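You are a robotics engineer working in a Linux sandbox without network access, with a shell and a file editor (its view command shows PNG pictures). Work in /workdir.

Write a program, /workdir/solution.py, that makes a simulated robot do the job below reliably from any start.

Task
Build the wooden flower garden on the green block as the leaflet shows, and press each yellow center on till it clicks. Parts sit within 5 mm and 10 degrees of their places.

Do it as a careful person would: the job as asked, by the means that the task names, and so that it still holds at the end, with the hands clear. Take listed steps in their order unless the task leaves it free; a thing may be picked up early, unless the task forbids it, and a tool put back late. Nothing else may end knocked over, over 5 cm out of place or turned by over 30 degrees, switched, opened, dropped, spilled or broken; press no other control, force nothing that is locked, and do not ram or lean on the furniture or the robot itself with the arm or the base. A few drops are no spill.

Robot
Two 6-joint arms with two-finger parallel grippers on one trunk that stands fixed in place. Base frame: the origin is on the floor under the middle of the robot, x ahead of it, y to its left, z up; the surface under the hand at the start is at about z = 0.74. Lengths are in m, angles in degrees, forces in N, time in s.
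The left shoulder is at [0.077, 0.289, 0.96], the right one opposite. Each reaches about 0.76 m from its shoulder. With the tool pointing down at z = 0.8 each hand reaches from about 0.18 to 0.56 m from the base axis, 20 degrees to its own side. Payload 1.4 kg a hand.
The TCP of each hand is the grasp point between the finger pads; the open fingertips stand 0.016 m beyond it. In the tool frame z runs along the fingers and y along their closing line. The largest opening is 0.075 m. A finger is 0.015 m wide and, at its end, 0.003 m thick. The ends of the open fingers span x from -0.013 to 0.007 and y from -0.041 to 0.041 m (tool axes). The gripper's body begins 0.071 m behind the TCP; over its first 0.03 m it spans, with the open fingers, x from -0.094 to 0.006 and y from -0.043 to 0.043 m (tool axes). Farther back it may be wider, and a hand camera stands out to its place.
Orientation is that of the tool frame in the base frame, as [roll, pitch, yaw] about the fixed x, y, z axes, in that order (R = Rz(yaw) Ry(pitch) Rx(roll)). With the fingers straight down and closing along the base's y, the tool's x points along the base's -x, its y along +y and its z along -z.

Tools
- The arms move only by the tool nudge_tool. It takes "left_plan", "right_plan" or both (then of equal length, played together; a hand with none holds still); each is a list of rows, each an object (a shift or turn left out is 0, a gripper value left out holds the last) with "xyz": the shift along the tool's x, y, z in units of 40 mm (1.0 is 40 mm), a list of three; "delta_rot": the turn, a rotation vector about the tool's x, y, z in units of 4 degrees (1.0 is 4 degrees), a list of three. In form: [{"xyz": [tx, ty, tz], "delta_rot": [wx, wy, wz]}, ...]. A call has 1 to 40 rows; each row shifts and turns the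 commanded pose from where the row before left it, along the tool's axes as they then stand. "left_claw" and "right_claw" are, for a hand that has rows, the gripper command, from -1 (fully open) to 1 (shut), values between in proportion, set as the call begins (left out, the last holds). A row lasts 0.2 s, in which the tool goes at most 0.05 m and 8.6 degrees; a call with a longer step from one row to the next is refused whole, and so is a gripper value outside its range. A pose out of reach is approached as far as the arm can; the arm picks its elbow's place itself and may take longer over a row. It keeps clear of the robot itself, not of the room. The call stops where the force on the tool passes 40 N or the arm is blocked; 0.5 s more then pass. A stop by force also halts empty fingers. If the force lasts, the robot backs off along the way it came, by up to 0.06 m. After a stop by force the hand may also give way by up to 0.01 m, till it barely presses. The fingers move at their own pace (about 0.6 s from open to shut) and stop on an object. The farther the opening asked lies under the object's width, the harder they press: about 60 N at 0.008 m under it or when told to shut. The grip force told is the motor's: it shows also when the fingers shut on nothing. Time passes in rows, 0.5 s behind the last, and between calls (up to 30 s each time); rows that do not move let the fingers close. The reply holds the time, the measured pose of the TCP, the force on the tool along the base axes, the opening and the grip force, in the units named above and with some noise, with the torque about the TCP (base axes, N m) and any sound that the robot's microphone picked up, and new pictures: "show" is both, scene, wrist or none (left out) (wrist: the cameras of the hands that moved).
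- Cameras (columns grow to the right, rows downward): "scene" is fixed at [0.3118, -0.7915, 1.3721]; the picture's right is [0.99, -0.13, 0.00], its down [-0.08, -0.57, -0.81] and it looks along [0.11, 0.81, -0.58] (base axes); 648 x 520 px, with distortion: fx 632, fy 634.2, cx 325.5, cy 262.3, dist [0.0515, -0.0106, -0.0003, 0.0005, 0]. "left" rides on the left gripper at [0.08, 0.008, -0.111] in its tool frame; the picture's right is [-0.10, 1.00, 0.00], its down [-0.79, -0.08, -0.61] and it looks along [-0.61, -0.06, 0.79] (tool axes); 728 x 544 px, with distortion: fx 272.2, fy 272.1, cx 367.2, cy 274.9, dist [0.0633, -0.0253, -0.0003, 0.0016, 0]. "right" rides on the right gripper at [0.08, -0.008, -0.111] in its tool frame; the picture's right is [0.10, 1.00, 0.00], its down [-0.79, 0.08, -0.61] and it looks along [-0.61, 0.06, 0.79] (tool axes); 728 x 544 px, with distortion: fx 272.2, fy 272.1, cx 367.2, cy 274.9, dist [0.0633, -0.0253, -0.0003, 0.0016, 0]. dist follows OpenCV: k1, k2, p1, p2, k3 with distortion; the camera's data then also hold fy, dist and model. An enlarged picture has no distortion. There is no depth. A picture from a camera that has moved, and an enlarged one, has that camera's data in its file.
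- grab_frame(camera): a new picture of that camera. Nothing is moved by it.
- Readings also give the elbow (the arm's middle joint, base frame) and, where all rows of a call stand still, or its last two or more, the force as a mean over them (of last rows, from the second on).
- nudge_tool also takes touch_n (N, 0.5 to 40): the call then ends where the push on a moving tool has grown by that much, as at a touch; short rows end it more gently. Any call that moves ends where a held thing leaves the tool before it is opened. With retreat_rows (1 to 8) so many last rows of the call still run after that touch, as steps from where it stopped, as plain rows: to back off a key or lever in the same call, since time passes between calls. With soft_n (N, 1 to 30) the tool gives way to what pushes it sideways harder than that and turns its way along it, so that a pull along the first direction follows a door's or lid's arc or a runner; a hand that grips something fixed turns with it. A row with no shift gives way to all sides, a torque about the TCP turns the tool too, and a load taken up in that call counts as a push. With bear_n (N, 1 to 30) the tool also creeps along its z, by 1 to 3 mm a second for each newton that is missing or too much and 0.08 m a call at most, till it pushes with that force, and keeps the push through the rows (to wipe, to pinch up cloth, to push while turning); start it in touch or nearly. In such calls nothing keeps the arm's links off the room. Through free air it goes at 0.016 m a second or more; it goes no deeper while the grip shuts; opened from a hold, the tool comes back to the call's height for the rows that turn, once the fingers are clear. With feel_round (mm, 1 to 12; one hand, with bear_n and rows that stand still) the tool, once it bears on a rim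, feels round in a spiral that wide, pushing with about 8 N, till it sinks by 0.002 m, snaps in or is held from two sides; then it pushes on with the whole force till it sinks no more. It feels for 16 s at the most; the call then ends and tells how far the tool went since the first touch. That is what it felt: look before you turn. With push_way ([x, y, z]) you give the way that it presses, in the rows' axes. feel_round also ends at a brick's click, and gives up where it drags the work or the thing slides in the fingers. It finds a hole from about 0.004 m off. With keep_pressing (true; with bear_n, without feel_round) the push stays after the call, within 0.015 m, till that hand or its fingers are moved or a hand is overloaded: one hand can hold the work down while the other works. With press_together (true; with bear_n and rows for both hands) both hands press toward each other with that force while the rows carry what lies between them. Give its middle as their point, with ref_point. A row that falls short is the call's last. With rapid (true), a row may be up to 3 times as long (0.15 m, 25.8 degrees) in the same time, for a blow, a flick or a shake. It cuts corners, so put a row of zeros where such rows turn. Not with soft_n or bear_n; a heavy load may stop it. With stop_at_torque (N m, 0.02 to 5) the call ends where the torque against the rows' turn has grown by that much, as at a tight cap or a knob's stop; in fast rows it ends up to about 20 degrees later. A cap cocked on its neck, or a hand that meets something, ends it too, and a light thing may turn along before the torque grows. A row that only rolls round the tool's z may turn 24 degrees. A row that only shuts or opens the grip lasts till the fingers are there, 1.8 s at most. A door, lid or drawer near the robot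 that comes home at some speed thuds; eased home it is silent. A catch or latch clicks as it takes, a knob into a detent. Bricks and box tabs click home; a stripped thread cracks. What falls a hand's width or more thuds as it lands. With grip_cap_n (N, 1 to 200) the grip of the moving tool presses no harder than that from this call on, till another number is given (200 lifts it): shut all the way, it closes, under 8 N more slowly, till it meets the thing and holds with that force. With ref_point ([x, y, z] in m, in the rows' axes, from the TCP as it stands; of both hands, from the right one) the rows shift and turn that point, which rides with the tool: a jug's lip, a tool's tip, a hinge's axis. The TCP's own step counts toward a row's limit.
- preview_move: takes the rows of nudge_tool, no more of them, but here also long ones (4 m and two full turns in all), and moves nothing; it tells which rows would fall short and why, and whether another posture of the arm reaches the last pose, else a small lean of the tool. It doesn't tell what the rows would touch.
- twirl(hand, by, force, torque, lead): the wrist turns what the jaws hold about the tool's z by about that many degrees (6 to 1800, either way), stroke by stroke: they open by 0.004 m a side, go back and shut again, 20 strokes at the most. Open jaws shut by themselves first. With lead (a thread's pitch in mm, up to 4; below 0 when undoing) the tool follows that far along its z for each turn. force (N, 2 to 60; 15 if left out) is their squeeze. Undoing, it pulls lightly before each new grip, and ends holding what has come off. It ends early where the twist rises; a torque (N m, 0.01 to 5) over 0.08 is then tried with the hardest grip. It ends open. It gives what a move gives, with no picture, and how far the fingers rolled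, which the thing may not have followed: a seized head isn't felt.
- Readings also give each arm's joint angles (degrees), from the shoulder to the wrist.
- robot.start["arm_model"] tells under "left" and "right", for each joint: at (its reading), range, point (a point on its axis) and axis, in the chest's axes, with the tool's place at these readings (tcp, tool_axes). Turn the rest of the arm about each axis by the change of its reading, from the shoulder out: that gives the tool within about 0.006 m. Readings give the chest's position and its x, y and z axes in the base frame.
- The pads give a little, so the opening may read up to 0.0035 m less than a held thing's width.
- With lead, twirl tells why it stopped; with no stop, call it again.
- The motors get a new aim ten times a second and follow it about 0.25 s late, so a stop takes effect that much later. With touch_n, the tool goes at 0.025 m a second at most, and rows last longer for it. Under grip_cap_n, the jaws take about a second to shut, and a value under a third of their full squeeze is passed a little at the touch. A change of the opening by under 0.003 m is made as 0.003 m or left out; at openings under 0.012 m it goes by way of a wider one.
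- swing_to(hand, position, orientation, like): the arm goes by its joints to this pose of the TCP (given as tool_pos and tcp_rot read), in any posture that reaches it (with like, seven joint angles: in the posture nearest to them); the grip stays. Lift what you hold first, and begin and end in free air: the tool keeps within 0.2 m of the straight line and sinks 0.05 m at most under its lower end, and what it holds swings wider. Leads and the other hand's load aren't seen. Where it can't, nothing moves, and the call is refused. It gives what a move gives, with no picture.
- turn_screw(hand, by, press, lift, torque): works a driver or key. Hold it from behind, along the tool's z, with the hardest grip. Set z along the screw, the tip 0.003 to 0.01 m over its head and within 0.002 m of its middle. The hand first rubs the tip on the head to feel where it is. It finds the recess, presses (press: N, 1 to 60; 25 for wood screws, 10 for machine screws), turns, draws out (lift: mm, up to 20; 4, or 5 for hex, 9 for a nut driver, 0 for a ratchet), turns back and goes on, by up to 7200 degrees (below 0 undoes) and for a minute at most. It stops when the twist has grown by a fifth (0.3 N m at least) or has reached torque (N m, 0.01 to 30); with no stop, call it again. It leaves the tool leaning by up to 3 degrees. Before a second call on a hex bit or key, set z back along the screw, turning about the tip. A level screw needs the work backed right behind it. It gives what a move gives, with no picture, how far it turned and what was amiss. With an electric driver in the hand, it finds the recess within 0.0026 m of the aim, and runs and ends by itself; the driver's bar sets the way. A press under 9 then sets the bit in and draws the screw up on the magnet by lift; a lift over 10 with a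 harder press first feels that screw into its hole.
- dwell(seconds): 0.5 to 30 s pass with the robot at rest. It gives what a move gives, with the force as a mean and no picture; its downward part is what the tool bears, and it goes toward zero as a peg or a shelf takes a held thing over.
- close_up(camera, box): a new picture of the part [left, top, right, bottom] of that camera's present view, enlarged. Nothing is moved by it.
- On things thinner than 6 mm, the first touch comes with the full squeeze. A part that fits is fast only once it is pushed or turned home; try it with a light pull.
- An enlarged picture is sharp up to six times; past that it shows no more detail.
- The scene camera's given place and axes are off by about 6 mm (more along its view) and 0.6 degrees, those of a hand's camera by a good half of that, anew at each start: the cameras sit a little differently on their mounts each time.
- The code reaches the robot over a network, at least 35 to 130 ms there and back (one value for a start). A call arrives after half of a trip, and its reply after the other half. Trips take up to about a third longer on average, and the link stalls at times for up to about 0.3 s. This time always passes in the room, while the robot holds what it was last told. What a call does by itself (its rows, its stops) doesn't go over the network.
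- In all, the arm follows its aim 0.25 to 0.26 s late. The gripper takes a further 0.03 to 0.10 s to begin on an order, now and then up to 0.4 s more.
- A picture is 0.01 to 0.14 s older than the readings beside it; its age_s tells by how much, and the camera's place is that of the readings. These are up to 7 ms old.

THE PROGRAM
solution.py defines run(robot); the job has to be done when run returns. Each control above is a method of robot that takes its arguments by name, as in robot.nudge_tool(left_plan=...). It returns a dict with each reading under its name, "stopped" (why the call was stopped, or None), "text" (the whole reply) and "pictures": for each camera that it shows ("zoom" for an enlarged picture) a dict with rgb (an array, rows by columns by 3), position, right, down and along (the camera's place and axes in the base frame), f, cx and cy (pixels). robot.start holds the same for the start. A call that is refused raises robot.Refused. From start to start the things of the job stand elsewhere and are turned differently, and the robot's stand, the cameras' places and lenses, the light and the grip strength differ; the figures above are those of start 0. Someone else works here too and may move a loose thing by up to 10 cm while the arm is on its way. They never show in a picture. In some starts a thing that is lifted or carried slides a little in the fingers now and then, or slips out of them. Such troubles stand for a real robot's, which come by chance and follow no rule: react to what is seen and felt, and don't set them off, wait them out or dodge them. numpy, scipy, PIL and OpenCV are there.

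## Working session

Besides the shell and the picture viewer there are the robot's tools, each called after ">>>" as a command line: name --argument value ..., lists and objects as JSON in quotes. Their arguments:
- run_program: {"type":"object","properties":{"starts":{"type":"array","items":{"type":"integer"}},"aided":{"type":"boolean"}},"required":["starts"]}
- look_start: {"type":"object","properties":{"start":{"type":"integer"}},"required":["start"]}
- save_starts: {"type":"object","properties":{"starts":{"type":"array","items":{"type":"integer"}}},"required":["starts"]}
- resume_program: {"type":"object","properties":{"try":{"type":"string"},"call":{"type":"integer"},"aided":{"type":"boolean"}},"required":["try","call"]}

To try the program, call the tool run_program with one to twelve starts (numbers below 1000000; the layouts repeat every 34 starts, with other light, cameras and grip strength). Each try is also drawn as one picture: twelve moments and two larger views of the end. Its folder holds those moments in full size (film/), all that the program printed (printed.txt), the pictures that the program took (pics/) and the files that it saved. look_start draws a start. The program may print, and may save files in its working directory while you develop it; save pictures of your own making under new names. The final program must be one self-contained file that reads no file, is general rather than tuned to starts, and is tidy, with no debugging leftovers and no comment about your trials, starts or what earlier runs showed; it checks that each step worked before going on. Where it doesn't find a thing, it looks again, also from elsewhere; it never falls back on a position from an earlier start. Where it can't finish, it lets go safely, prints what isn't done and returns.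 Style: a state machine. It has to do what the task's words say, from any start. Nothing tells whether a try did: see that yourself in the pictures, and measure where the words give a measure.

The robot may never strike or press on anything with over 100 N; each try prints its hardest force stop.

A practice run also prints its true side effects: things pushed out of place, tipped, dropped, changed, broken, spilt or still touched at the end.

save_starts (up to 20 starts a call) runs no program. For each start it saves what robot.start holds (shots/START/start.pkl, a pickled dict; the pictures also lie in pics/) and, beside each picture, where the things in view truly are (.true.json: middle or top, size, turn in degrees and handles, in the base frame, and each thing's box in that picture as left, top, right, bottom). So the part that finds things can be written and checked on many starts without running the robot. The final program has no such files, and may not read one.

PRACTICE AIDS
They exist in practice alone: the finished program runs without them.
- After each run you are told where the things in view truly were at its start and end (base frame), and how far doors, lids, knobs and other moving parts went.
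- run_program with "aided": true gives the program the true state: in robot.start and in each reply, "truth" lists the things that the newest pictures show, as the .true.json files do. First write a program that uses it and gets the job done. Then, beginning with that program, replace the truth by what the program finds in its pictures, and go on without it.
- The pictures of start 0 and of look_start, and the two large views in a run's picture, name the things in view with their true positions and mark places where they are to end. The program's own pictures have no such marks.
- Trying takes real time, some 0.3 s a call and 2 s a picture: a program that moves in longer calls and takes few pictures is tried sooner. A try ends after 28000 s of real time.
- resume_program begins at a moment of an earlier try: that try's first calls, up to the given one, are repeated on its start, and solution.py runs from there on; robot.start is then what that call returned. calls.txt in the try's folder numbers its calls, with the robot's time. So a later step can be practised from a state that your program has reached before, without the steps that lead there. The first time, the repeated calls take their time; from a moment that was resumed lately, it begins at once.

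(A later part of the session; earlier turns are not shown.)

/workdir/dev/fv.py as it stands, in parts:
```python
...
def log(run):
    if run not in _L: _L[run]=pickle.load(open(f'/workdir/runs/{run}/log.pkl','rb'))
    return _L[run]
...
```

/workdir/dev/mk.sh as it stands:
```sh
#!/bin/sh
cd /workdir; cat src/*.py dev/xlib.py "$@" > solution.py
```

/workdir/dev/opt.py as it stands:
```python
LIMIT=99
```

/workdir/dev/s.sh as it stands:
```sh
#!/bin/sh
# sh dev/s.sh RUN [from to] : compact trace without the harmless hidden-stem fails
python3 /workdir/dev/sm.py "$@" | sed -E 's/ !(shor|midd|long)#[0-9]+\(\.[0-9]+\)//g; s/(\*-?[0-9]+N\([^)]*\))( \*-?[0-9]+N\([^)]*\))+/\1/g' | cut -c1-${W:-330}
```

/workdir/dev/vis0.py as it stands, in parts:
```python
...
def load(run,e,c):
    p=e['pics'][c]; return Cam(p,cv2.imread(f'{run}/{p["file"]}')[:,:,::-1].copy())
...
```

>>> run_program --starts '[16,17,18,13,30,19]' --aided true

```text
start 16: the program ran to its end; ended at 862 s after 531 calls; force stops 0; side effects: none; picture: runs/027_start16/film.png
truly, at the start (base frame, m): lawn block middle [0.43, -0.193, 0.753], turned -123.0 degrees; short stem middle [0.475, -0.397, 0.797], turned 180.0 degrees; leaf pair middle [0.474, 0.133, 0.744], turned 39.0 degrees; pink blossom middle [0.387, -0.014, 0.744], turned -80.0 degrees; long stem middle [0.525, -0.397, 0.83], turned 180.0 degrees; leaf pair middle [0.655, 0.103, 0.744], turned -117.0 degrees; purple blossom middle [0.494, 0.047, 0.744], turned -114.0 degrees; middling stem middle [0.425, -0.397, 0.812], turned 180.0 degrees; leaf pair middle [0.598, -0.37, 0.744], turned 85.0 degrees; red blossom middle [0.594, -0.245, 0.744], turned -150.0 degrees; picket fence middle [0.45, -0.353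, 0.776], turned 180.0 degrees; wooden toadstool middle [0.52, -0.456, 0.766], turned -165.0 degrees; flower center middle [0.37, 0.118, 0.748], turned 87.0 degrees; flower center middle [0.343, 0.171, 0.748], turned -153.0 degrees; flower center middle [0.538, 0.187, 0.748], turned -159.0 degrees; new pad middle [0.37, 0.39, 0.744], turned 180.0 degrees
truly, at the end (base frame, m): lawn block middle [0.43, -0.193, 0.753], turned -123.0 degrees; short stem middle [0.495, -0.146, 0.799], turned 177.0 degrees; leaf pair middle [0.413, -0.271, 0.825], turned 57.0 degrees; pink blossom middle [0.495, -0.146, 0.837], turned -123.0 degrees; long stem middle [0.453, -0.206, 0.832], turned -152.0 degrees; leaf pair middle [0.452, -0.205, 0.861], turned 57.0 degrees; purple blossom middle [0.452, -0.204, 0.902], turned -123.0 degrees; middling stem middle [0.413, -0.271, 0.814], turned 177.0 degrees; leaf pair middle [0.495, -0.146, 0.795], turned 57.0 degrees; red blossom middle [0.413, -0.271, 0.867], turned 177.0 degrees; picket fence middle [0.42, -0.145, 0.778], turned -123.0 degrees; wooden toadstool middle [0.362, -0.24, 0.774], turned -47.0 degrees; flower center middle [0.495, -0.146, 0.851], turned 64.0 degrees; flower center middle [0.413, -0.271, 0.881], turned 162.0 degrees; flower center middle [0.452, -0.204, 0.916], turned 130.0 degrees; new pad middle [0.37, 0.39, 0.744], turned 180.0 degrees

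start 17: the program crashed; ended at 830 s after 486 calls; force stops 0; side effects: none; picture: runs/027_start17/film.png
truly, at the start (base frame, m): lawn block middle [0.338, -0.1, 0.753], turned -89.0 degrees; short stem middle [0.483, -0.368, 0.797], turned -172.0 degrees; leaf pair middle [0.463, -0.082, 0.744], turned -154.0 degrees; pink blossom middle [0.445, 0.016, 0.744], turned 90.0 degrees; long stem middle [0.532, -0.361, 0.83], turned -172.0 degrees; leaf pair middle [0.35, 0.22, 0.744], turned 93.0 degrees; purple blossom middle [0.504, 0.248, 0.744], turned 8.0 degrees; middling stem middle [0.433, -0.375, 0.812], turned -172.0 degrees; leaf pair middle [0.459, -0.168, 0.744], turned -177.0 degrees; red blossom middle [0.553, -0.157, 0.744], turned 68.0 degrees; picket fence middle [0.452, -0.328, 0.776], turned -172.0 degrees; wooden toadstool middle [0.458, -0.257, 0.766], turned -58.0 degrees; flower center middle [0.419, 0.07, 0.748], turned 168.0 degrees; flower center middle [0.533, 0.143, 0.748], turned -79.0 degrees; flower center middle [0.441, 0.157, 0.748], turned 58.0 degrees; stem block middle [0.455, -0.35, 0.752], turned -172.0 degrees
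truly, at the end (base frame, m): lawn block middle [0.338, -0.1, 0.753], turned -89.0 degrees; short stem middle [0.365, -0.025, 0.799], turned -120.0 degrees; leaf pair middle [0.367, -0.175, 0.825], turned -89.0 degrees; pink blossom middle [0.365, -0.025, 0.837], turned 151.0 degrees; long stem middle [0.366, -0.099, 0.832], turned -135.0 degrees; leaf pair middle [0.366, -0.1, 0.86], turned 91.0 degrees; purple blossom middle [0.365, -0.1, 0.902], turned -29.0 degrees; middling stem middle [0.367, -0.175, 0.814], turned -149.0 degrees; leaf pair middle [0.365, -0.025, 0.795], turned 91.0 degrees; red blossom middle [0.367, -0.175, 0.867], turned 31.0 degrees; picket fence middle [0.302, -0.065, 0.778], turned -89.0 degrees; wooden toadstool middle [0.308, -0.176, 0.774], turned -33.0 degrees; flower center middle [0.365, -0.025, 0.851], turned -178.0 degrees; flower center middle [0.444, -0.095, 0.749], turned 0.0 degrees; flower center middle [0.367, -0.175, 0.881], turned -10.0 degrees; stem block middle [0.455, -0.35, 0.752], turned -172.0 degrees
Traceback (most recent call last):
  File "solution.py", line 2192, in run
    else: g=Gardener(R); g.run(g.survey)
                         ~~~~~^^^^^^^^^^
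  File "solution.py", line 1631, in run
    state = state()
  File "solution.py", line 2175, in g
    r=f(self)
  File "solution.py", line 1794, in choose
    hauls = [plan(step, thing, self.able_hands(), self.things) for thing in self.things
             ~~~~^^^^^^^^^^^^^^^^^^^^^^^^^^^^^^^^^^^^^^^^^^^^^
  File "solution.py", line 1393, in plan
    return relay(part, picks, places, space, space, things, best.cost) or best
           ~~~~~^^^^^^^^^^^^^^^^^^^^^^^^^^^^^^^^^^^^^^^^^^^^^^^^^^^^^^
  File "solution.py", line 1370, in relay
    for rest in part.kind.rests[:1] if part.upright else part.rests:
                                                         ^^^^^^^^^^
  File "solution.py", line 866, in rests
    return self.kind.rests + self.kind.tumbles * self.fallen
                             ~~~~~~~~~~~~~~~~~~^~~~~~~~~~~~~
TypeError: can't multiply sequence by non-int of type 'numpy.bool'

start 18: the program ran to its end; ended at 971 s after 564 calls; force stops 0; side effects: none; picture: runs/027_start18/film.png
truly, at the start (base frame, m): lawn block middle [0.463, -0.16, 0.753], turned -99.0 degrees; short stem middle [0.404, -0.386, 0.797], turned 174.0 degrees; leaf pair middle [0.531, 0.074, 0.744], turned 127.0 degrees; pink blossom middle [0.596, 0.162, 0.744], turned -52.0 degrees; long stem middle [0.454, -0.391, 0.83], turned 174.0 degrees; leaf pair middle [0.474, 0.126, 0.744], turned -79.0 degrees; purple blossom middle [0.452, 0.018, 0.744], turned -142.0 degrees; middling stem middle [0.354, -0.382, 0.812], turned 174.0 degrees; leaf pair middle [0.41, -0.465, 0.744], turned -29.0 degrees; red blossom middle [0.591, -0.142, 0.744], turned 112.0 degrees; picket fence middle [0.383, -0.34, 0.776], turned 174.0 degrees; wooden toadstool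 middle [0.577, -0.311, 0.766], turned 171.0 degrees; flower center middle [0.311, 0.104, 0.748], turned 22.0 degrees; flower center middle [0.336, -0.141, 0.748], turned -56.0 degrees; flower center middle [0.656, -0.198, 0.748], turned 173.0 degrees; stem block middle [0.381, -0.362, 0.752], turned 174.0 degrees
truly, at the end (base frame, m): lawn block middle [0.463, -0.159, 0.753], turned -99.0 degrees; short stem middle [0.502, -0.089, 0.799], turned -158.0 degrees; leaf pair middle [0.491, -0.164, 0.86], turned 82.0 degrees; pink blossom middle [0.502, -0.089, 0.837], turned -99.0 degrees; long stem middle [0.491, -0.163, 0.832], turned -114.0 degrees; leaf pair middle [0.48, -0.238, 0.825], turned -99.0 degrees; purple blossom middle [0.491, -0.164, 0.902], turned -100.0 degrees; middling stem middle [0.48, -0.238, 0.814], turned -175.0 degrees; leaf pair middle [0.502, -0.09, 0.795], turned -99.0 degrees; red blossom middle [0.48, -0.238, 0.867], turned 141.0 degrees; picket fence middle [0.433, -0.12, 0.778], turned -99.0 degrees; wooden toadstool middle [0.421, -0.23, 0.774], turned 155.0 degrees; flower center middle [0.502, -0.089, 0.851], turned -50.0 degrees; flower center middle [0.48, -0.238, 0.881], turned -84.0 degrees; flower center middle [0.491, -0.163, 0.916], turned -98.0 degrees; new pad middle [0.37, 0.39, 0.744], turned 180.0 degrees

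start 13: the program ran to its end; ended at 806 s after 471 calls; force stops 0; side effects: none; picture: runs/027_start13/film.png
truly, at the start (base frame, m): lawn block middle [0.313, -0.243, 0.753], turned -70.0 degrees; short stem middle [0.394, -0.485, 0.797], turned 177.0 degrees; leaf pair middle [0.362, 0.005, 0.744], turned -114.0 degrees; pink blossom middle [0.475, 0.063, 0.744], turned 111.0 degrees; long stem middle [0.444, -0.487, 0.83], turned 177.0 degrees; leaf pair middle [0.551, 0.112, 0.744], turned -65.0 degrees; purple blossom middle [0.561, -0.051, 0.744], turned 13.0 degrees; middling stem middle [0.344, -0.482, 0.812], turned 177.0 degrees; leaf pair middle [0.513, -0.187, 0.744], turned 99.0 degrees; red blossom middle [0.531, -0.4, 0.744], turned 57.0 degrees; picket fence middle [0.372, -0.439, 0.776], turned 177.0 degrees; wooden toadstool middle [0.547, -0.474, 0.766], turned 29.0 degrees; flower center middle [0.465, -0.179, 0.748], turned 126.0 degrees; flower center middle [0.278, 0.07, 0.748], turned -84.0 degrees; flower center middle [0.508, -0.266, 0.748], turned 79.0 degrees; stem block middle [0.37, -0.461, 0.752], turned 177.0 degrees
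truly, at the end (base frame, m): lawn block middle [0.313, -0.243, 0.753], turned -70.0 degrees; short stem middle [0.313, -0.163, 0.799], turned -130.0 degrees; leaf pair middle [0.365, -0.304, 0.825], turned -70.0 degrees; pink blossom middle [0.312, -0.163, 0.837], turned 171.0 degrees; long stem middle [0.339, -0.234, 0.832], turned -146.0 degrees; leaf pair middle [0.339, -0.233, 0.86], turned -71.0 degrees; purple blossom middle [0.34, -0.234, 0.902], turned 49.0 degrees; middling stem middle [0.365, -0.304, 0.814], turned -161.0 degrees; leaf pair middle [0.312, -0.163, 0.795], turned 110.0 degrees; red blossom middle [0.365, -0.303, 0.867], turned 110.0 degrees; picket fence middle [0.268, -0.222, 0.778], turned -70.0 degrees; wooden toadstool middle [0.31, -0.325, 0.774], turned 135.0 degrees; flower center middle [0.313, -0.163, 0.851], turned -173.0 degrees; flower center middle [0.365, -0.304, 0.881], turned -160.0 degrees; flower center middle [0.34, -0.233, 0.916], turned -12.0 degrees; new pad middle [0.32, 0.34, 0.744], turned 180.0 degrees

start 30: the program ran to its end; ended at 774 s after 465 calls; force stops 0; side effects: none; picture: runs/027_start30/film.png
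truly, at the start (base frame, m): lawn block middle [0.307, -0.077, 0.753], turned -95.0 degrees; short stem middle [0.379, -0.329, 0.797], turned -177.0 degrees; leaf pair middle [0.274, 0.253, 0.744], turned 155.0 degrees; pink blossom middle [0.438, 0.218, 0.744], turned -80.0 degrees; long stem middle [0.429, -0.327, 0.83], turned -177.0 degrees; leaf pair middle [0.518, 0.175, 0.744], turned -114.0 degrees; purple blossom middle [0.488, -0.028, 0.744], turned -147.0 degrees; middling stem middle [0.329, -0.331, 0.812], turned -177.0 degrees; leaf pair middle [0.521, -0.176, 0.744], turned 171.0 degrees; red blossom middle [0.5, 0.065, 0.744], turned -53.0 degrees; picket fence middle [0.352, -0.286, 0.776], turned -177.0 degrees; wooden toadstool middle [0.424, -0.128, 0.766], turned -40.0 degrees; flower center middle [0.288, 0.078, 0.748], turned 8.0 degrees; flower center middle [0.449, 0.281, 0.748], turned 162.0 degrees; flower center middle [0.185, 0.046, 0.748], turned 106.0 degrees; stem block middle [0.353, -0.308, 0.752], turned -177.0 degrees
truly, at the end (base frame, m): lawn block middle [0.307, -0.077, 0.753], turned -95.0 degrees; short stem middle [0.341, -0.004, 0.799], turned -126.0 degrees; leaf pair middle [0.328, -0.154, 0.825], turned 85.0 degrees; pink blossom middle [0.341, -0.005, 0.837], turned -95.0 degrees; long stem middle [0.335, -0.079, 0.832], turned -134.0 degrees; leaf pair middle [0.335, -0.079, 0.86], turned -94.0 degrees; purple blossom middle [0.335, -0.079, 0.902], turned -155.0 degrees; middling stem middle [0.329, -0.154, 0.814], turned -151.0 degrees; leaf pair middle [0.341, -0.005, 0.795], turned 85.0 degrees; red blossom middle [0.328, -0.154, 0.867], turned -35.0 degrees; picket fence middle [0.275, -0.039, 0.778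], turned -95.0 degrees; wooden toadstool middle [0.269, -0.15, 0.774], turned -44.0 degrees; flower center middle [0.341, -0.005, 0.851], turned -3.0 degrees; flower center middle [0.335, -0.079, 0.916], turned -140.0 degrees; flower center middle [0.329, -0.154, 0.881], turned 10.0 degrees; worn pad middle [0.25, 0.395, 0.744], turned -180.0 degrees

start 19: the program ran to its end; ended at 1063 s after 646 calls; force stops 0; side effects: none; picture: runs/027_start19/film.png
truly, at the start (base frame, m): lawn block middle [0.306, -0.164, 0.753], turned -108.0 degrees; short stem middle [0.385, -0.389, 0.797], turned 180.0 degrees; leaf pair middle [0.332, 0.013, 0.744], turned 27.0 degrees; pink blossom middle [0.446, 0.049, 0.744], turned -134.0 degrees; long stem middle [0.435, -0.389, 0.83], turned 180.0 degrees; leaf pair middle [0.369, 0.116, 0.744], turned 84.0 degrees; purple blossom middle [0.535, 0.164, 0.744], turned 41.0 degrees; middling stem middle [0.335, -0.389, 0.812], turned 180.0 degrees; leaf pair middle [0.475, -0.209, 0.744], turned -31.0 degrees; red blossom middle [0.486, -0.101, 0.744], turned 138.0 degrees; picket fence middle [0.361, -0.345, 0.776], turned 180.0 degrees; wooden toadstool middle [0.31, -0.455, 0.766], turned -122.0 degrees; flower center middle [0.419, 0.18, 0.748], turned -64.0 degrees; flower center middle [0.263, 0.12, 0.748], turned -49.0 degrees; flower center middle [0.551, -0.148, 0.748], turned -90.0 degrees; worn pad middle [0.25, 0.295, 0.744], turned 180.0 degrees
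truly, at the end (base frame, m): lawn block middle [0.306, -0.164, 0.753], turned -108.0 degrees; short stem middle [0.356, -0.101, 0.799], turned -141.0 degrees; leaf pair middle [0.31, -0.244, 0.825], turned -108.0 degrees; pink blossom middle [0.356, -0.101, 0.837], turned -108.0 degrees; long stem middle [0.333, -0.173, 0.832], turned -140.0 degrees; leaf pair middle [0.333, -0.173, 0.86], turned 72.0 degrees; purple blossom middle [0.333, -0.173, 0.902], turned -48.0 degrees; middling stem middle [0.31, -0.244, 0.814], turned -168.0 degrees; leaf pair middle [0.355, -0.101, 0.795], turned -108.0 degrees; red blossom middle [0.31, -0.245, 0.867], turned 132.0 degrees; picket fence middle [0.284, -0.12, 0.778], turned -108.0 degrees; wooden toadstool middle [0.253, -0.227, 0.774], turned -39.0 degrees; flower center middle [0.333, -0.173, 0.916], turned -139.0 degrees; flower center middle [0.356, -0.101, 0.851], turned -75.0 degrees; flower center middle [0.31, -0.244, 0.881], turned -116.0 degrees; new pad middle [0.27, 0.39, 0.744], turned 180.0 degrees
```

```bash
cd /workdir; for s in 16 17 18 13 30 19; do echo "== $s: $(cat runs/027_start$s/printed.txt | grep -i 'not done' | head -3)"; done; W=260 sh dev/s.sh 027_start17 | tail -9; ls runs/027_start17 | head -5; ls runs/027_start17 | tail -8
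```

```text
== 16: 
== 17: 
== 18: 
== 13: 
== 30: 
== 19: 
@230 leaf L 29 x12 c3.7: S@241 (-0.2,2.1 t0)>0 {0/-0 -0/0}
@269 pink blossom R 15 c1.5: S@279 (0.0,0.1 t0)>18X S@289 (0.2,-0.8 t0)>0 {0/0 1/-0 0/0}
@307 red blossom R 15 c1.7: S@320 (0.6,0.3 t0)>-0 {0/0 1/-1 -0/0}
@336 purple blossom L 29 c1.4: S@345 (-0.6,1.2 t0)>10X S@361 (-0.2,-0.1 t0)>0 {0/0 -0/0 -0/0}
@375 center L 15 x-3 c1.2: S@383 (-0.7,0.6 t0)>4 *20N(-1,-0) {0/0 0/0 0/0 0/1}
@409 center R 29 x-5 c3.2: S@423 (1.6,-0.7 t0)>2 *11N(2,-1) {0/0 0/-0 -0/0 0/1}
@448 center L 22 x-4 c4.4: <RECOVER @461 the center has slipped out of the fingers>
@464 center L 22 x-4 c4.2: !cent#467(.33)
@467 center R -127 x9 c33.7 RELAY: !cent#470(.58) <SET_DOWN @480>
calls.txt
ck010.pkl
ck044.pkl
ck068.pkl
ck103.pkl
i477_right.png
i480_right.png
i481_zoom.png
log.pkl
pics
printed.txt
solution.py
trace.txt
```

```bash
cd /workdir; export OMP_NUM_THREADS=1; python3 dev/at.py 027 | tail -12; grep -c . runs/027_start19/trace.txt; W=300 sh dev/s.sh 027_start19
```

```text
== center 27 17
 ok mean [-0.24 -0.01  1.33  0.04 -0.14 -3.71] sd [ 0.28  0.31  2.71  0.57  0.68  1.48]
  X 027_start13 445 cen r 8 [-0.10  0.40  3.90] [-0.40  0.10 -2.10] 0.2
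  X 027_start16 406 cen r 15 [-0.50 -0.20  4.10] [ 0.10  0.30 -2.20] 0.3
  X 027_start16 438 cen r 22 [-0.10  0.30  1.20] [ 0.30 -0.50 -1.90] 1.0
  X 027_start16 495 cen r 15 [-0.30 -0.20  2.60] [ 3.90  0.70  0.50] 3.7
  X 027_start18 405 cen r 22 [-0.10 -0.20  1.00] [-0.30 -0.00 -2.00] 0.3
  X 027_start18 435 cen r 15 [ 0.40 -0.40  5.40] [ 3.60  0.10  0.60] 2.7
  X 027_start18 449 cen r 15 [ 0.10 -0.40  2.20] [ 1.80 -0.40  0.20] 0.9
  X 027_start19 543 cen r 15 [ 0.30  0.10  2.50] [ 4.90 -2.30  0.70] 2.4
  X 027_start30 404 cen r -17 [-0.50  0.10  4.70] [-0.50  0.20 -2.10] 0.0
  X 027_start30 441 cen l 15 [ 0.70 -0.30  2.50] [-0.10 -0.40 -2.10] 1.3
1288

@10 fence R 8 x17 c1.8: S@22 (0.4,-0.9 t0)>1 {0/0}
@35 toadstool R 0 x0 c1.8: S@43 (-1.0,-0.9 t0)>-0 {1/-0}
@60 long stem R 15 x-3 c0.4: S@72 (-1.2,0.5 t0)>0 {0/1}
@104 middling stem R 8 x-1 c0.4: S@114 (0.5,-1.1 t0)>0 {0/-0}
@136 short stem R 8 x-1 c0.2: S@150 (0.7,0.8 t0)>0 {1/0}
@165 leaf R 15 c1.5: S@173 (-0.1,-0.1 t0)>-0 {0/0 0/-1}
@208 leaf R 0 x0 c1.9: S@216 (1.9,0.3 t0)>-0 {0/1 -0/-0}
@237 leaf R 22 c1.7: S@251 (0.6,0.7 t0)>0 {0/0 0/-0}
@270 pink blossom R 15 c0.8: S@279 (1.8,-0.1 t0)>-0 {0/1 1/-1 0/-0}
@303 red blossom R 15 c0.7: S@311 (0.9,0.2 t0)>-0 {0/1 -0/-0 0/0}
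@333 purple blossom L 29 c2.0: S@345 (-1.9,1.1 t0)>18X S@365 (-0.6,1.5 t0)>17X S@382 (-0.4,-0.5 t0)>18X S@404 (-0.2,0.5 t0)>18X S@426 (2.0,-0.9 t0)>19X S@444 (-2.1,0.2 t0)>-1 {0/0 0/-0 -0/-0}
@470 center R 8 x-1 c1.6: S@482 (1.8,-0.9 t0)>10X S@498 (-0.7,-1.0 t0)>3 *12N(-0,0) {0/-0 -0/0 -0/-0 1/2}
@517 center R 15 x-3 c2.7: S@531 (1.2,-0.2 t0)>10X S@545 (-1.5,0.3 t0)>3 *11N(1,-0) {0/0 0/0 0/0 0/2}
@568 center R 35 x-6 c4.0: S@583 (3.6,-2.0 t0)>2 *14N(-2,1) {0/0 -0/-0 -0/0 0/1} I@609 {0/0 0/0 -0/-0 0/2} I@611 {0/0 0/-0 0/-0 0/2} I@613 !leaf#615(.00) {0/-0 !-65/-0 -0/-0 0/1} I@615 {1/-0} I@617 {0/0}
@619 center R 15 x-3 c2.6: <STRAIGHTEN @625> {0/0 !50/0 !-10/0 0/2}
@632 center R 15 x-3 c2.5: !cent#637(.89) <STRAIGHTEN @638> !leaf#645(.23) {0/-0 -1/-0 -0/-0 0/2} <FINISH @645 t1056>
```

```bash
cd /workdir; export OMP_NUM_THREADS=1; sed -n '/APPROACH @448/,$p' runs/027_start17/trace.txt | grep -v 'fit lawn' | cut -c1-170 | head -60; cat > /tmp/t1.py <<'E'
import sys; sys.path.insert(0,'/workdir/dev')
import pickle
L=pickle.load(open('/workdir/runs/027_start17/log.pkl','rb'))
for n in range(445,len(L)):
    e=L[n]
    tr=e.get('truth') or e.get('reply',{}).get('truth')
    if tr: print(n,[(t['name'],[round(v,3) for v in t.get('middle',t.get('top'))],t.get('turn'),t.get('size'), t.get('tilt')) for t in tr if 'center' in t['name'] and t.get('middle',[0,0,0])[2]<0.83])
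print(L[461].keys())
E
python3 /tmp/t1.py | cut -c1-200
```

```text
APPROACH @448 t739 center left lean 22 x-4 cost 4.4
    #450 fit center f272 sup 0.92 n23 d[0.0 -0.0 -0.1 -0.0 0.0 1.0] s[0.20 0.45 0.52 0.24 0.25 3.80]
    #451 fit center f1631 sup 0.98 n148 d[-0.2 0.5 0.8 0.1 -0.1 -1.9] s[0.14 0.29 0.36 0.27 0.25 1.29]
GRIP @451 t748
    @452 t750 off [535.6 138.7 798.4] F [2.0 -0.2 -0.3] op 37.0 sq 0  
    @453 t751 off [531.8 146.4 800.5] F [1.8 -0.1 -1.4] op 37.0 sq 0  
    @454 t753 off [534.8 143.8 800.0] F [0.9 0.5 -0.2] op 37.0 sq 0  
    @455 t754 off [530.5 145.1 802.9] F [-0.3 -1.7 0.6] op 37.0 sq 0  
    @456 t755 off [533.0 142.4 797.0] F [0.0 0.5 0.8] op 37.0 sq 0  
    @457 t758 off [532.0 141.6 761.5] F [0.8 -0.3 -0.1] op 37.0 sq 0  
    #458 fit center f272 sup 0.86 n25 d[-0.4 -0.7 -0.3 -0.0 0.1 -0.0] s[0.23 0.47 0.38 0.28 0.26 1.28]
    @459 t760 off [532.3 142.1 761.1] F [0.0 -0.4 2.7] op 17.8 sq 60  
    @460 t761 off [-241.6 171.7 -123.2] F [0.2 -0.1 -0.7] op 17.8 sq 60  
CARRY @460 t761
    @461 t764 off [-105.1 121.5 -24.5] F [-0.6 -0.2 0.0] op 0.0 sq 45 STOP stopped in row 6 (left hand): the held thing left the tool; the commanded pose is now the measu
RECOVER @461 t764 the center has slipped out of the fingers
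    #464 fit center f272 sup 1.00 n14 d[1.4 -5.5 0.4 -17.9 -6.0 -7.6] s[0.49 0.32 3.45 2.50 3.08 6.74]
    #464 fit center f272 sup 1.00 n14 d[-1.5 2.9 -0.4 12.5 0.1 -14.1] s[0.34 0.33 3.35 2.53 2.90 8.41]
    #464 fit center f272 sup 0.93 n13 d[0.4 4.6 -0.7 20.1 -4.8 -19.6] s[0.28 0.39 3.89 3.33 2.49 7.35]
    #464 FAIL center f272 sup 0.57 n8 d[1.9 2.9 0.8 0.8 0.0 -1.8] s[1.51 2.26 3.76 10.00 7.28 19.76]
    #464 FAIL center f272 sup 0.57 n8 d[3.3 1.7 1.2 5.1 0.1 -7.8] s[2.73 1.67 3.27 8.94 7.40 20.20]
    #464 FAIL center f272 sup 0.57 n8 d[0.5 -0.2 -0.0 1.1 -0.1 0.1] s[3.78 1.20 2.71 8.61 7.85 20.23]
    #464 FAIL center f272 sup 0.57 n8 d[2.2 -1.6 0.6 2.3 -0.6 -2.7] s[3.41 1.34 2.97 9.01 7.88 20.92]
    #464 FAIL center f272 sup 0.57 n8 d[-0.7 -1.4 -0.8 1.0 -0.4 -1.0] s[2.54 2.37 3.16 8.88 7.63 15.68]
    #464 fit center f272 sup 1.00 n14 d[0.2 -4.5 -1.0 -21.2 -9.3 15.9] s[0.22 0.54 3.45 3.23 1.83 6.96]
    #464 fit center f272 sup 1.00 n14 d[-1.9 -2.4 -1.4 -12.5 -2.0 7.9] s[0.25 0.38 3.45 2.92 1.98 6.61]
    #464 fit center f272 sup 1.00 n14 d[-2.4 0.4 -1.0 0.0 1.2 -4.9] s[0.30 0.29 3.60 2.67 2.99 6.85]
    #464 fit center f272 sup 0.79 n11 d[-0.5 1.8 0.1 -5.3 1.2 0.3] s[3.48 1.88 0.63 3.77 3.59 7.82]
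    #464 fit center f272 sup 0.71 n10 d[1.4 4.4 2.4 9.1 -4.3 -0.3] s[3.67 1.62 0.94 4.95 4.33 7.70]
    #464 fit center f272 sup 0.79 n11 d[2.2 2.4 4.2 3.9 -7.9 1.1] s[3.45 0.59 1.44 4.94 3.93 7.37]
    #464 fit center f272 sup 0.79 n11 d[1.6 1.0 4.5 8.6 -6.1 0.7] s[3.47 0.62 1.54 4.31 4.86 7.66]
    #464 fit center f272 sup 0.79 n11 d[-0.6 -3.8 3.6 -16.2 4.7 0.8] s[3.34 1.86 0.94 5.49 3.58 7.71]
    #464 fit center f272 sup 0.79 n11 d[-0.5 -3.6 1.8 -8.0 -1.9 0.6] s[3.73 1.88 0.39 3.53 3.53 7.63]
    #464 fit center f272 sup 0.86 n12 d[0.1 1.2 1.0 29.4 -1.6 -1.0] s[3.78 2.00 0.53 5.28 3.96 7.56]
    #464 FAIL center f272 sup 0.57 n8 d[-0.1 -2.3 -1.2 -5.4 0.5 0.1] s[4.09 1.51 1.72 11.50 7.89 7.94]
    #464 fit center f272 sup 0.79 n11 d[1.3 -1.7 -2.1 -17.4 5.1 -0.2] s[3.69 1.40 1.02 5.73 4.56 7.34]
    #464 fit center f272 sup 0.71 n10 d[-0.1 1.1 -1.4 -4.2 2.1 0.0] s[3.91 2.16 0.74 8.53 5.42 7.49]
    #464 fit center f272 sup 1.00 n14 d[0.3 -0.5 4.0 19.9 -6.2 5.6] s[0.65 0.48 3.45 2.91 3.80 6.05]
    #464 fit center f272 sup 1.00 n14 d[1.6 -5.6 0.5 -17.5 -9.3 -18.2] s[0.45 0.29 3.47 2.23 2.93 6.86]
    #464 fit center f272 sup 1.00 n14 d[0.1 -0.1 0.7 -1.7 -1.7 -3.2] s[0.38 0.22 3.42 2.08 2.76 6.81]
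CHOOSE @464 t766
     ##PPPPPPPPPPPP?P
APPROACH @464 t766 center left lean 22 x-4 cost 4.2
    #466 fit center f272 sup 0.88 n23 d[0.8 -0.0 3.7 -2.5 -2.0 -2.9] s[0.82 0.54 1.28 2.60 3.20 5.97]
    #466 fit center f272 sup 0.92 n24 d[-0.1 -0.1 0.3 -1.4 -1.3 -0.6] s[0.79 0.48 1.37 2.51 3.21 5.57]
    #467 FAIL center f1646 sup 0.33 n53 d[-2.1 1.4 3.0 -10.4 -1.1 0.1] s[0.55 0.82 0.73 4.32 2.82 5.99]
    #467 FAIL center f1646 sup 0.54 n87 d[5.3 -9.4 5.0 -16.9 -17.2 -50.0] s[0.51 0.17 0.81 1.73 3.90 4.00]
    #467 FAIL center f1646 sup 0.08 n13 d[0.1 -0.7 -0.2 -3.2 0.0 3.1] s[5.24 0.73 1.60 6.54 7.91 18.55]
    #467 FAIL center f1646 sup 0.15 n24 d[0.7 -1.5 0.4 -4.1 0.3 6.5] s[2.20 1.20 0.94 5.52 7.38 14.25]
    #467 FAIL center f1646 sup 0.21 n33 d[0.5 -2.3 0.5 -3.2 -1.8 5.7] s[1.02 1.69 0.84 6.59 4.25 12.69]
    #467 FAIL center f1646 sup 0.61 n99 d[-0.3 -3.6 2.1 -28.4 -1.6 25.5] s[0.18 0.34 0.96 3.30 1.46 2.94]
    #467 fit center f1646 sup 0.70 n113 d[-1.9 -1.7 2.2 -17.5 9.9 21.5] s[0.27 0.21 0.85 1.77 2.17 2.53]
    #467 fit center f1646 sup 0.68 n111 d[-2.2 0.2 2.2 -0.5 11.8 2.6] s[0.31 0.15 0.85 1.20 2.47 2.66]
    #467 fit center f1646 sup 0.69 n111 d[-1.5 1.9 2.6 16.3 12.3 -29.0] s[0.29 0.14 0.84 1.10 2.27 2.58]
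    #467 FAIL center f1646 sup 0.67 n110 d[-0.1 2.9 3.2 33.3 11.0 -60.3] s[0.30 0.14 0.84 1.14 2.36 2.63]
    #467 FAIL center f1646 sup 0.67 n109 d[1.5 2.6 4.1 48.8 -2.6 -64.4] s[0.30 0.08 0.87 0.85 2.07 2.52]
    #467 FAIL center f1646 sup 0.03 n4 d[-0.2 0.8 0.1 -2.2 -0.7 2.8] s[4.66 4.22 2.47 9.31 7.68 20.19]
    #467 fit center f1646 sup 0.69 n112 d[-15.0 -3.7 -2.8 -0.6 12.3 2.8] s[0.30 0.15 0.85 1.17 2.36 2.67]
    #467 fit center f1646 sup 0.69 n112 d[-14.0 6.9 -2.2 16.6 12.6 -27.6] s[0.30 0.14 0.87 1.20 2.31 2.69]
    #467 FAIL center f1646 sup 0.67 n109 d[-7.5 14.7 0.6 34.4 3.5 -31.1] s[0.30 0.08 0.87 0.83 1.99 2.43]Traceback (most recent call last):
  File "/tmp/t1.py", line 7, in <module>
    if tr: print(n,[(t['name'],[round(v,3) for v in t.get('middle',t.get('top'))],t.get('turn'),t.get('size'), t.get('tilt')) for t in tr if 'center' in t['name'] and t.get('middle',[0,0,0])[2]<0.83])
                                                    ~~~~~^^^^^^^^^^^^^^^^^^^^^^^
TypeError: 'NoneType' object is not iterable
```

```bash
cd /workdir; export OMP_NUM_THREADS=1; cat dev/xlib.py | head -50; sed -n '/APPROACH @464/,$p' runs/027_start17/trace.txt | grep -v 'center f' | grep -v 'fit lawn' | cut -c1-170 | head -40; python3 - <<'E'
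import pickle
L=pickle.load(open('/workdir/runs/027_start17/log.pkl','rb'))
print(L[464].keys())
for n in range(460,len(L)):
    tr=L[n].get('truth')
    if tr: print(n,[{k:v for k,v in t.items() if k not in('name','box')} for t in tr if 'center' in t['name'] and (t.get('middle') or t.get('top'))[2]<0.83])
E
```

```text
import sys,pickle,time,os
LOG=[]
class Spy:
    """dev wrapper: logs all calls (pictures as files)"""
    def __init__(s,robot): s.r=robot; s.start=robot.start; s.Refused=robot.Refused; s.tag=''; s.note('start',{},robot.start)
    def note(s,name,k,r):
        e={a:b for a,b in r.items() if a!='pictures'}
        e['pics']={c:dict(p) for c,p in r.get('pictures',{}).items()}
        for c,p in e['pics'].items():
            p['file']=f'i{len(LOG):03d}_{c}.png'; cv2.imwrite(p['file'],p.pop('rgb')[:,:,::-1],[16,1])
        e.update(call=name,kw=k,tag=s.tag,extra={}); LOG.append(e)
    def dump(s): pickle.dump(LOG,open('log.pkl','wb'))
    def __getattr__(s,name):
        def f(**k):
            r=getattr(s.r,name)(**k); s.note(name,k,r); return r
        return f
def truth(reply):
    T={}
    for t in reply.get('truth',[]): T.setdefault(t['name'],[]).append(t)
    return T
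np.set_printoptions(precision=2,suppress=True,linewidth=170,sign=' ',floatmode='fixed')
def vec(T): x=pose_twist(T); return np.r_[x[:3]/MM,x[3:]/DEG]
def sig(c): s=np.sqrt(np.abs(np.diag(c))); return np.r_[s[:3]/MM,s[3:]/DEG]
APPROACH @464 t766 center left lean 22 x-4 cost 4.2
GRIP @467 t773
CHOOSE @467 t773
     ##PPPPPPPPPPPP#P
APPROACH @467 t773 center right lean -127 x9 cost 33.7 RELAY
GRIP @470 t794
    @471 t802 off [548.0 -12.2 785.9] F [2.4 1.3 0.7] op 36.7 sq 0  
    @472 t803 off [545.4 -19.0 791.5] F [-0.3 -0.3 -0.9] op 36.7 sq 0  
    @473 t804 off [549.9 -14.7 793.9] F [-0.3 -1.0 -0.8] op 36.7 sq 0  
    @474 t806 off [548.4 -12.4 800.5] F [1.3 1.0 -1.7] op 36.7 sq 0  
    @475 t807 off [546.8 -11.0 792.6] F [-2.0 -0.7 0.1] op 36.7 sq 0  
    @476 t809 off [547.1 -10.5 757.4] F [0.1 -0.3 2.5] op 36.7 sq 0  
    @478 t811 off [545.1 -10.4 756.5] F [-1.2 -1.2 2.0] op 17.3 sq 60  
    @479 t813 off [-101.2 184.5 -111.0] F [0.8 0.1 -0.6] op 17.3 sq 60  
CARRY @479 t813
SET_DOWN @480 t820
    @482 t822 off [9.6 86.9 -123.2] F [-0.2 -0.2 0.9] op 17.3 sq 60  
    @483 t824 off [6.8 79.3 -136.7] F [0.1 0.1 1.2] op 17.3 sq 60  
    @484 t826 off [5.4 77.9 -156.6] F [-2.0 -2.0 3.4] op 17.3 sq 60  
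    @485 t828 off [4.9 80.6 -157.1] F [0.2 0.0 0.9] op 37.3 sq 0  
    @486 t830 off [440.1 -105.3 798.6] F [-0.2 0.1 -1.4] op 37.3 sq 0  
CHOOSE @486 t830
     ##PPPPPPPPPPPP#P
dict_keys(['stopped', 'text', 'taken', 'truth', 'pics', 'call', 'kw', 'tag', 'extra'])Traceback (most recent call last):
  File "<stdin>", line 6, in <module>
TypeError: 'NoneType' object is not subscriptable
```

```bash
cd /workdir; export OMP_NUM_THREADS=1; python3 - <<'E'
import pickle
L=pickle.load(open('/workdir/runs/027_start17/log.pkl','rb'))
print([t for t in L[467]['truth'] if 'center' in t['name']])
print([t for t in L[481]['truth'] if 'center' in t['name']])
print(L[461]['text'][-400:])
E
cat dev/fv.py | head -30; rm -f dev/t1.png; python3 dev/fv.py 027_start17:467 027_start17:470 027_start17:481
```

```text
[{'name': 'flower center', 'centre': [0.365, -0.025, 0.851], 'size': [0.019, 0.019, 0.017], 'yaw': -178.0, 'tilt': 0, 'foot_top_z': [0.842, 0.859]}, {'name': 'flower center', 'centre': [0.551, 0.001, 0.749], 'size': [0.019, 0.019, 0.017], 'yaw': -157.0, 'tilt': 159, 'foot_top_z': [0.736, 0.761]}, {'name': 'flower center', 'centre': [0.367, -0.175, 0.881], 'size': [0.019, 0.019, 0.017], 'yaw': -10.0, 'tilt': 0, 'foot_top_z': [0.872, 0.889]}]
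[{'name': 'flower center', 'centre': [0.365, -0.025, 0.851], 'size': [0.019, 0.019, 0.017], 'yaw': -178.0, 'tilt': 0, 'foot_top_z': [0.842, 0.859]}, {'name': 'flower center', 'centre': [0.44, -0.095, 0.776], 'size': [0.019, 0.019, 0.017], 'yaw': 1.0, 'tilt': 89, 'foot_top_z': [0.763, 0.789]}, {'name': 'flower center', 'centre': [0.367, -0.175, 0.881], 'size': [0.019, 0.019, 0.017], 'yaw': -10.0, 'tilt': 0, 'foot_top_z': [0.872, 0.889]}]
0.0278
right_finger_force: 0.0
right_joint angles: [-21.9, -15.0, 0.0, 102.0, 78.3, 84.2, -21.2]
right_elbow: [0.0149, -0.282, 1.215]
left joints allow a turn about the tool's z of: [60.0, -170.0]
chest position: [-0.0, -0.0, 0.9601]
chest axes: [[1.0, 0.0, 0.0], [0.0, 1.0, 0.0], [0.0, 0.0, 1.0]]
stopped in row 6 (left hand): the held thing left the tool; the commanded pose is now the measured one
# python3 dev/fv.py [-w WIDTH] RUN:N[:name] ...  redo logged fits with the current code and draw them
from devlib import *
_L={}
def log(run):
    if run not in _L: _L[run]=pickle.load(open(f'/workdir/runs/{run}/log.pkl','rb'))
    return _L[run]
def scr(f): return [(KINDS[n].shape if isinstance(n,str) else finger_shape(n,True),T) for n,T in f['screens']]
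def refit(run,n,f,P=None,**k):
    P=P or pic('/workdir/runs/'+run,log(run)[n]); return Fit(P,KINDS[f['name']].shape,f['guess'],f['prior'],scr(f),**k)
if __name__=='__main__':
    A=sys.argv[1:]; W=480
    if A[0]=='-w': W=int(A[1]); A=A[2:]
    ims=[]
    for a in A:
        run,n,*nm=a.split(':'); n=int(n); e=log(run)[n]; P=pic('/workdir/runs/'+run,e)
        fs=[f for f in e['extra'].get('fits',[]) if not nm or nm[0] in f['name']]; fs=list({f['name']:f for f in fs}.values())
        F=[refit(run,n,f,P,start=f['T'] if np.trace(f['prior'][:3,:3])>4e-4 else None) for f in fs]
        for f,x in zip(fs,F): print(a,f['name'],'sup %.2f n%d'%(x.support,x.count),vec(inv(x.guess)@x.T))
        crop=(0,0,P.width,P.height)
        if nm and fs and P.f<300:
            px=P.project(apply(F[0].T,KINDS[fs[0]['name']].shape.points)); c=(px.max(0)+px.min(0))/2; r=max(np.ptp(px,axis=0).max()*.6,30); c=np.clip(c,[r*4/3,r],[P.width-r*4/3,P.height-r]); crop=(c[0]-r*4/3,c[1]-r,c[0]+r*4/3,c[1]+r)
        k=max(1,round(W/(crop[2]-crop[0])))
        ims.append(cv2.resize(draw(P,fits=F,scale=k,crop=crop),(W,W*3//4),interpolation=cv2.INTER_AREA))
    c=min(len(ims),max(1,1460//W)); ims+=[ims[0]*0]*(-len(ims)%c)
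    cv2.imwrite('/workdir/dev/t1.png',np.vstack([np.hstack(ims[i:i+c]) for i in range(0,len(ims),c)]))
027_start17:467 center sup 0.97 n160 [ 0.03  0.03  0.01  0.26 -0.28  0.33]
027_start17:470 center sup 0.95 n157 [ 0.01 -0.03 -0.03  0.14 -0.00 -0.17]
027_start17:481 center sup 0.83 n91 [ 0.20  0.01  0.01  0.08  0.07  0.02]
```

View /workdir/dev/t1.png

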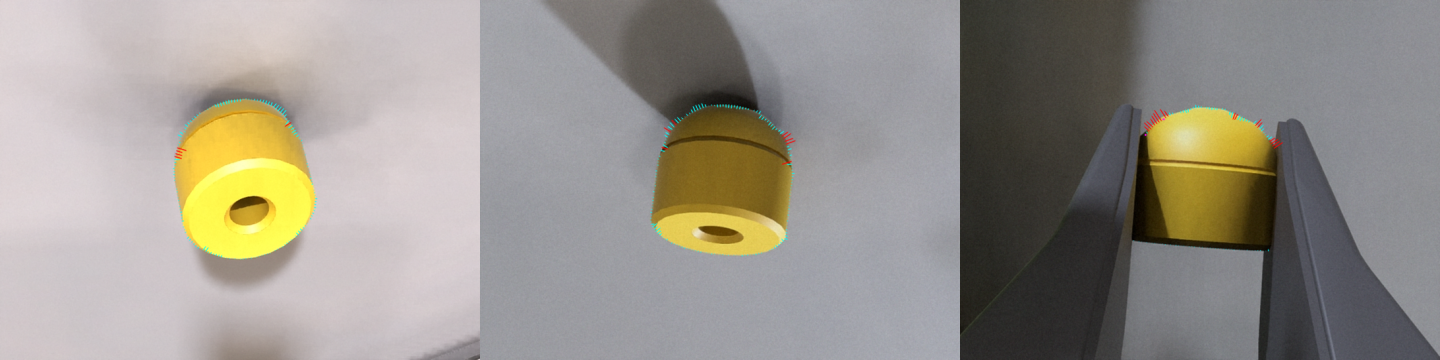

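```bash
cd /workdir; sed -n '/^CENTER\|^def center/,+6p' src/b_shapes.py; cat src/b_shapes.py | sed -n '1,75p'
```

```text
CENTER = Shape('yellow', [turned([(9.2, 0), (9.5, 0.3)] + dome(9.5, 8.5, 8.7), sides=24)])
TOADSTOOL = Shape(['white', 'red'], [turned([(4.2, 0), (5, 0.8), (5, 34)], sides=20),
                                     turned([(15, 33.8)] + dome(16.15, 36.1, 17.5))])
SIGHTLINE = Shape('dark', [np.vstack([box((76, 84), (-10, 10), (-111,)), box((16, 36), (-12, 12), (-30,))])])
ARM_BASES = Shape('dark', [box((0, 135), (y - 70, y + 70), (860, 995)) for y in (-300, 300)])
TRUNK_PLATE = Shape('dark', [box((0, 176), (-240, 240), (824, 860))])  # as a screen, with room for error
TRUNK = np.vstack([box(range(78, 151, 12), range(-240, 241, 12), (860,)),

# --------------------------------------------------------------------------
# Shapes of the parts and of the hand, as unions of convex lumps (given in mm)
# --------------------------------------------------------------------------

class Shape:
    """Lumps with a colour each.

    A shape with rims has a flat upper face with holes in it.  Ridges are points on edges that run along y.
    """

    def __init__(self, colours, lumps, rims=(), ridges=()):
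        self.ridges = np.reshape(ridges, (-1, 3)) * MM
        pieces = [np.asarray(piece, float) * MM for piece in (*lumps, *rims)]
        self.points = np.vstack(pieces)
        numbers = np.split(np.arange(len(self.points)), np.cumsum([len(piece) for piece in pieces])[:-1])
        self.lumps, self.rims = numbers[:len(lumps)], numbers[len(lumps):]
        self.tops = [lump[self.points[lump, 2] == self.points[lump, 2].max()] for lump in self.lumps if rims]
        self.colours = [colours] * len(lumps) if isinstance(colours, str) else colours
        self.hulls = [ConvexHull(piece) for piece in pieces[:len(lumps)]]
        faces = [np.unique(hull.equations.round(6), axis=0) for hull in self.hulls]
        self.faces, self.firsts = np.vstack(faces), np.cumsum([0] + [len(f) for f in faces[:-1]])
        self.corners = self.points[::1 + len(self.points) // 150]
        self.middle = (self.points.min(0) + self.points.max(0)) / 2
        self.radius = norm(self.points - self.middle, axis=1).max()

    def cloud(self):
        """Points spread over the surface."""
        triangles = np.vstack([hull.points[hull.simplices] for hull in self.hulls])
        shares = np.array([(i, j, 40 - i - j) for i in range(41) for j in range(41 - i)]) / 40
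        points = np.vstack([self.points, (shares @ triangles).reshape(-1, 3)])
        cell = 9 * MM if self.radius > 0.1 else 5 * MM
        return points[np.unique(np.floor(points / cell), axis=0, return_index=True)[1]]

    @functools.lru_cache(maxsize=None)
    def core(self, colour):
        """Points a little way inside the lumps of a colour, towards their tops."""
        lumps = [self.points[lump] for lump, own in zip(self.lumps, self.colours) if own == colour]
        dice = np.random.default_rng(0)
        return np.vstack([dice.dirichlet(np.full(len(lump), 2.5 / len(lump)), 120 // len(lumps)) @ lump * 0.85
                          + lump.mean(0) * 0.15 for lump in lumps])

    def gap(self, points):
        """About how far the nearest of the points is from the shape; negative inside."""
        points = points[norm(points - self.middle, axis=1) < self.radius + 0.04]
        if not len(points):
            return 0.04
        return np.maximum.reduceat(self.faces[:, :3] @ points.T + self.faces[:, 3:], self.firsts).min()

    def hides(self, eye, points, margin, colour=None):
        """Which points an eye cannot see for this shape, grown by a margin.

        Points of the shape's own colour cannot be made out in front of it either.
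        """
        rays = (points - eye) * (4 if colour == self.colours[-1] else 1)
        hidden = norm(np.cross(unit(rays), self.middle - eye), axis=1) < self.radius + margin
        if hidden.any():
            rate = self.faces[:, :3] @ rays[hidden].T + 1e-12
            reach = (margin - self.faces[:, 3] - self.faces[:, :3] @ eye)[:, None] / rate
            enter = np.maximum.reduceat(np.where(rate < 0, reach, 0), self.firsts)
            leave = np.minimum.reduceat(np.where(rate > 0, reach, 1), self.firsts)
            hidden[hidden] = ((enter > 0) & (enter < np.minimum(leave, 1))).any(0)
        return hidden


def turned(profile, at=(0, 0), sides=32):
    """A solid of revolution from (radius, height) pairs."""
    a = np.arange(sides) * 2 * np.pi / sides
    return np.vstack([np.c_[at[0] + r * np.cos(a), at[1] + r * np.sin(a), np.full(sides, z)] for r, z in profile])


def dome(radius, base, rise):
    return [(radius * np.cos(a), base + rise * np.sin(a)) for a in np.linspace(0, 85 * DEG, 7)]
```

```bash
cd /workdir; export OMP_NUM_THREADS=1; cat > /tmp/e1.py <<'E'
from dev.ed import *
sub(F,"return self.kind.rests + self.kind.tumbles * self.fallen","return self.kind.rests + (self.kind.tumbles if self.fallen else [])")
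E
python3 /tmp/e1.py; grep -n "\] \* (\|\] \* [a-z]" src/*.py | cut -c1-190 | grep -v "MM\|DEG" ; printf "RESUME='/workdir/runs/027_start17/ck486.pkl'\n" > dev/opt.py; sh dev/mk.sh dev/trace.py dev/opt.py; tail -3 runs/027_start17/calls.txt
```

```text
src/b_shapes.py:19:        self.colours = [colours] * len(lumps) if isinstance(colours, str) else colours
src/c_vision.py:60:        return np.stack([self.K[0, 0] * (x * gain + 2 * p1 * x * y + p2 * (r + 2 * x * x)) + self.K[0, 2],
src/c_vision.py:61:                         self.K[1, 1] * (y * gain + p1 * (r + 2 * y * y) + 2 * p2 * x * y) + self.K[1, 2]], -1)
src/c_vision.py:82:        grid = np.float32(pixels[:, None] + normals[:, None] * ticks[None, :, None])
src/c_vision.py:136:            groups += [(shape.tops, shape.colours, True), (shape.rims, ['hole'] * len(shape.rims), False)]
src/c_vision.py:148:            count = int(np.clip(run[-1] * picture.f / (12 if len(shape.ridges) else 4), 14, 500))
src/e_arm.py:21:    return np.array([0, *(lever[0] for lever in levers[:3]), -side * levers[3][1] * np.cos(q[1:4].sum()), 0])
src/e_arm.py:100:        aims = list(aims) + [aims[-1] if len(aims) else self.aim] * still
src/g_sight.py:51:        others += [(HOLES, lawn.world())] * (thing.kind.colour == 'green' and lawn.found)
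src/h_plan.py:157:                    best, path = cost, [a] * (a is not hand.q) + [b] * (b is not goal) + [goal]
484 826.1 s nudge_tool
485 827.7 s nudge_tool
486 829.7 s nudge_tool
```

>>> resume_program --try "027_start17" --call 486 --aided true

```text
start 17: the program ran to its end; ended at 990 s after 60 calls; force stops 0; side effects: none; picture: runs/028_start17/film.png
truly, at the start (base frame, m): lawn block middle [0.338, -0.1, 0.753], turned -89.0 degrees; short stem middle [0.483, -0.368, 0.797], turned -172.0 degrees; leaf pair middle [0.463, -0.082, 0.744], turned -154.0 degrees; pink blossom middle [0.445, 0.016, 0.744], turned 90.0 degrees; long stem middle [0.532, -0.361, 0.83], turned -172.0 degrees; leaf pair middle [0.35, 0.22, 0.744], turned 93.0 degrees; purple blossom middle [0.504, 0.248, 0.744], turned 8.0 degrees; middling stem middle [0.433, -0.375, 0.812], turned -172.0 degrees; leaf pair middle [0.459, -0.168, 0.744], turned -177.0 degrees; red blossom middle [0.553, -0.157, 0.744], turned 68.0 degrees; picket fence middle [0.452, -0.328, 0.776], turned -172.0 degrees; wooden toadstool middle [0.458, -0.257, 0.766], turned -58.0 degrees; flower center middle [0.419, 0.07, 0.748], turned 168.0 degrees; flower center middle [0.533, 0.143, 0.748], turned -79.0 degrees; flower center middle [0.441, 0.157, 0.748], turned 58.0 degrees; stem block middle [0.455, -0.35, 0.752], turned -172.0 degrees
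truly, at the end (base frame, m): lawn block middle [0.338, -0.1, 0.753], turned -89.0 degrees; short stem middle [0.365, -0.025, 0.799], turned -120.0 degrees; leaf pair middle [0.367, -0.175, 0.825], turned -89.0 degrees; pink blossom middle [0.365, -0.025, 0.837], turned 151.0 degrees; long stem middle [0.366, -0.1, 0.832], turned -135.0 degrees; leaf pair middle [0.366, -0.1, 0.86], turned 91.0 degrees; purple blossom middle [0.365, -0.1, 0.902], turned -29.0 degrees; middling stem middle [0.367, -0.175, 0.814], turned -149.0 degrees; leaf pair middle [0.365, -0.025, 0.795], turned 91.0 degrees; red blossom middle [0.367, -0.174, 0.867], turned 31.0 degrees; picket fence middle [0.302, -0.065, 0.778], turned -89.0 degrees; wooden toadstool middle [0.308, -0.176, 0.774], turned -33.0 degrees; flower center middle [0.365, -0.025, 0.851], turned -178.0 degrees; flower center middle [0.366, -0.1, 0.916], turned 107.0 degrees; flower center middle [0.367, -0.175, 0.881], turned -10.0 degrees; worn pad middle [0.3, 0.345, 0.744], turned 180.0 degrees
```

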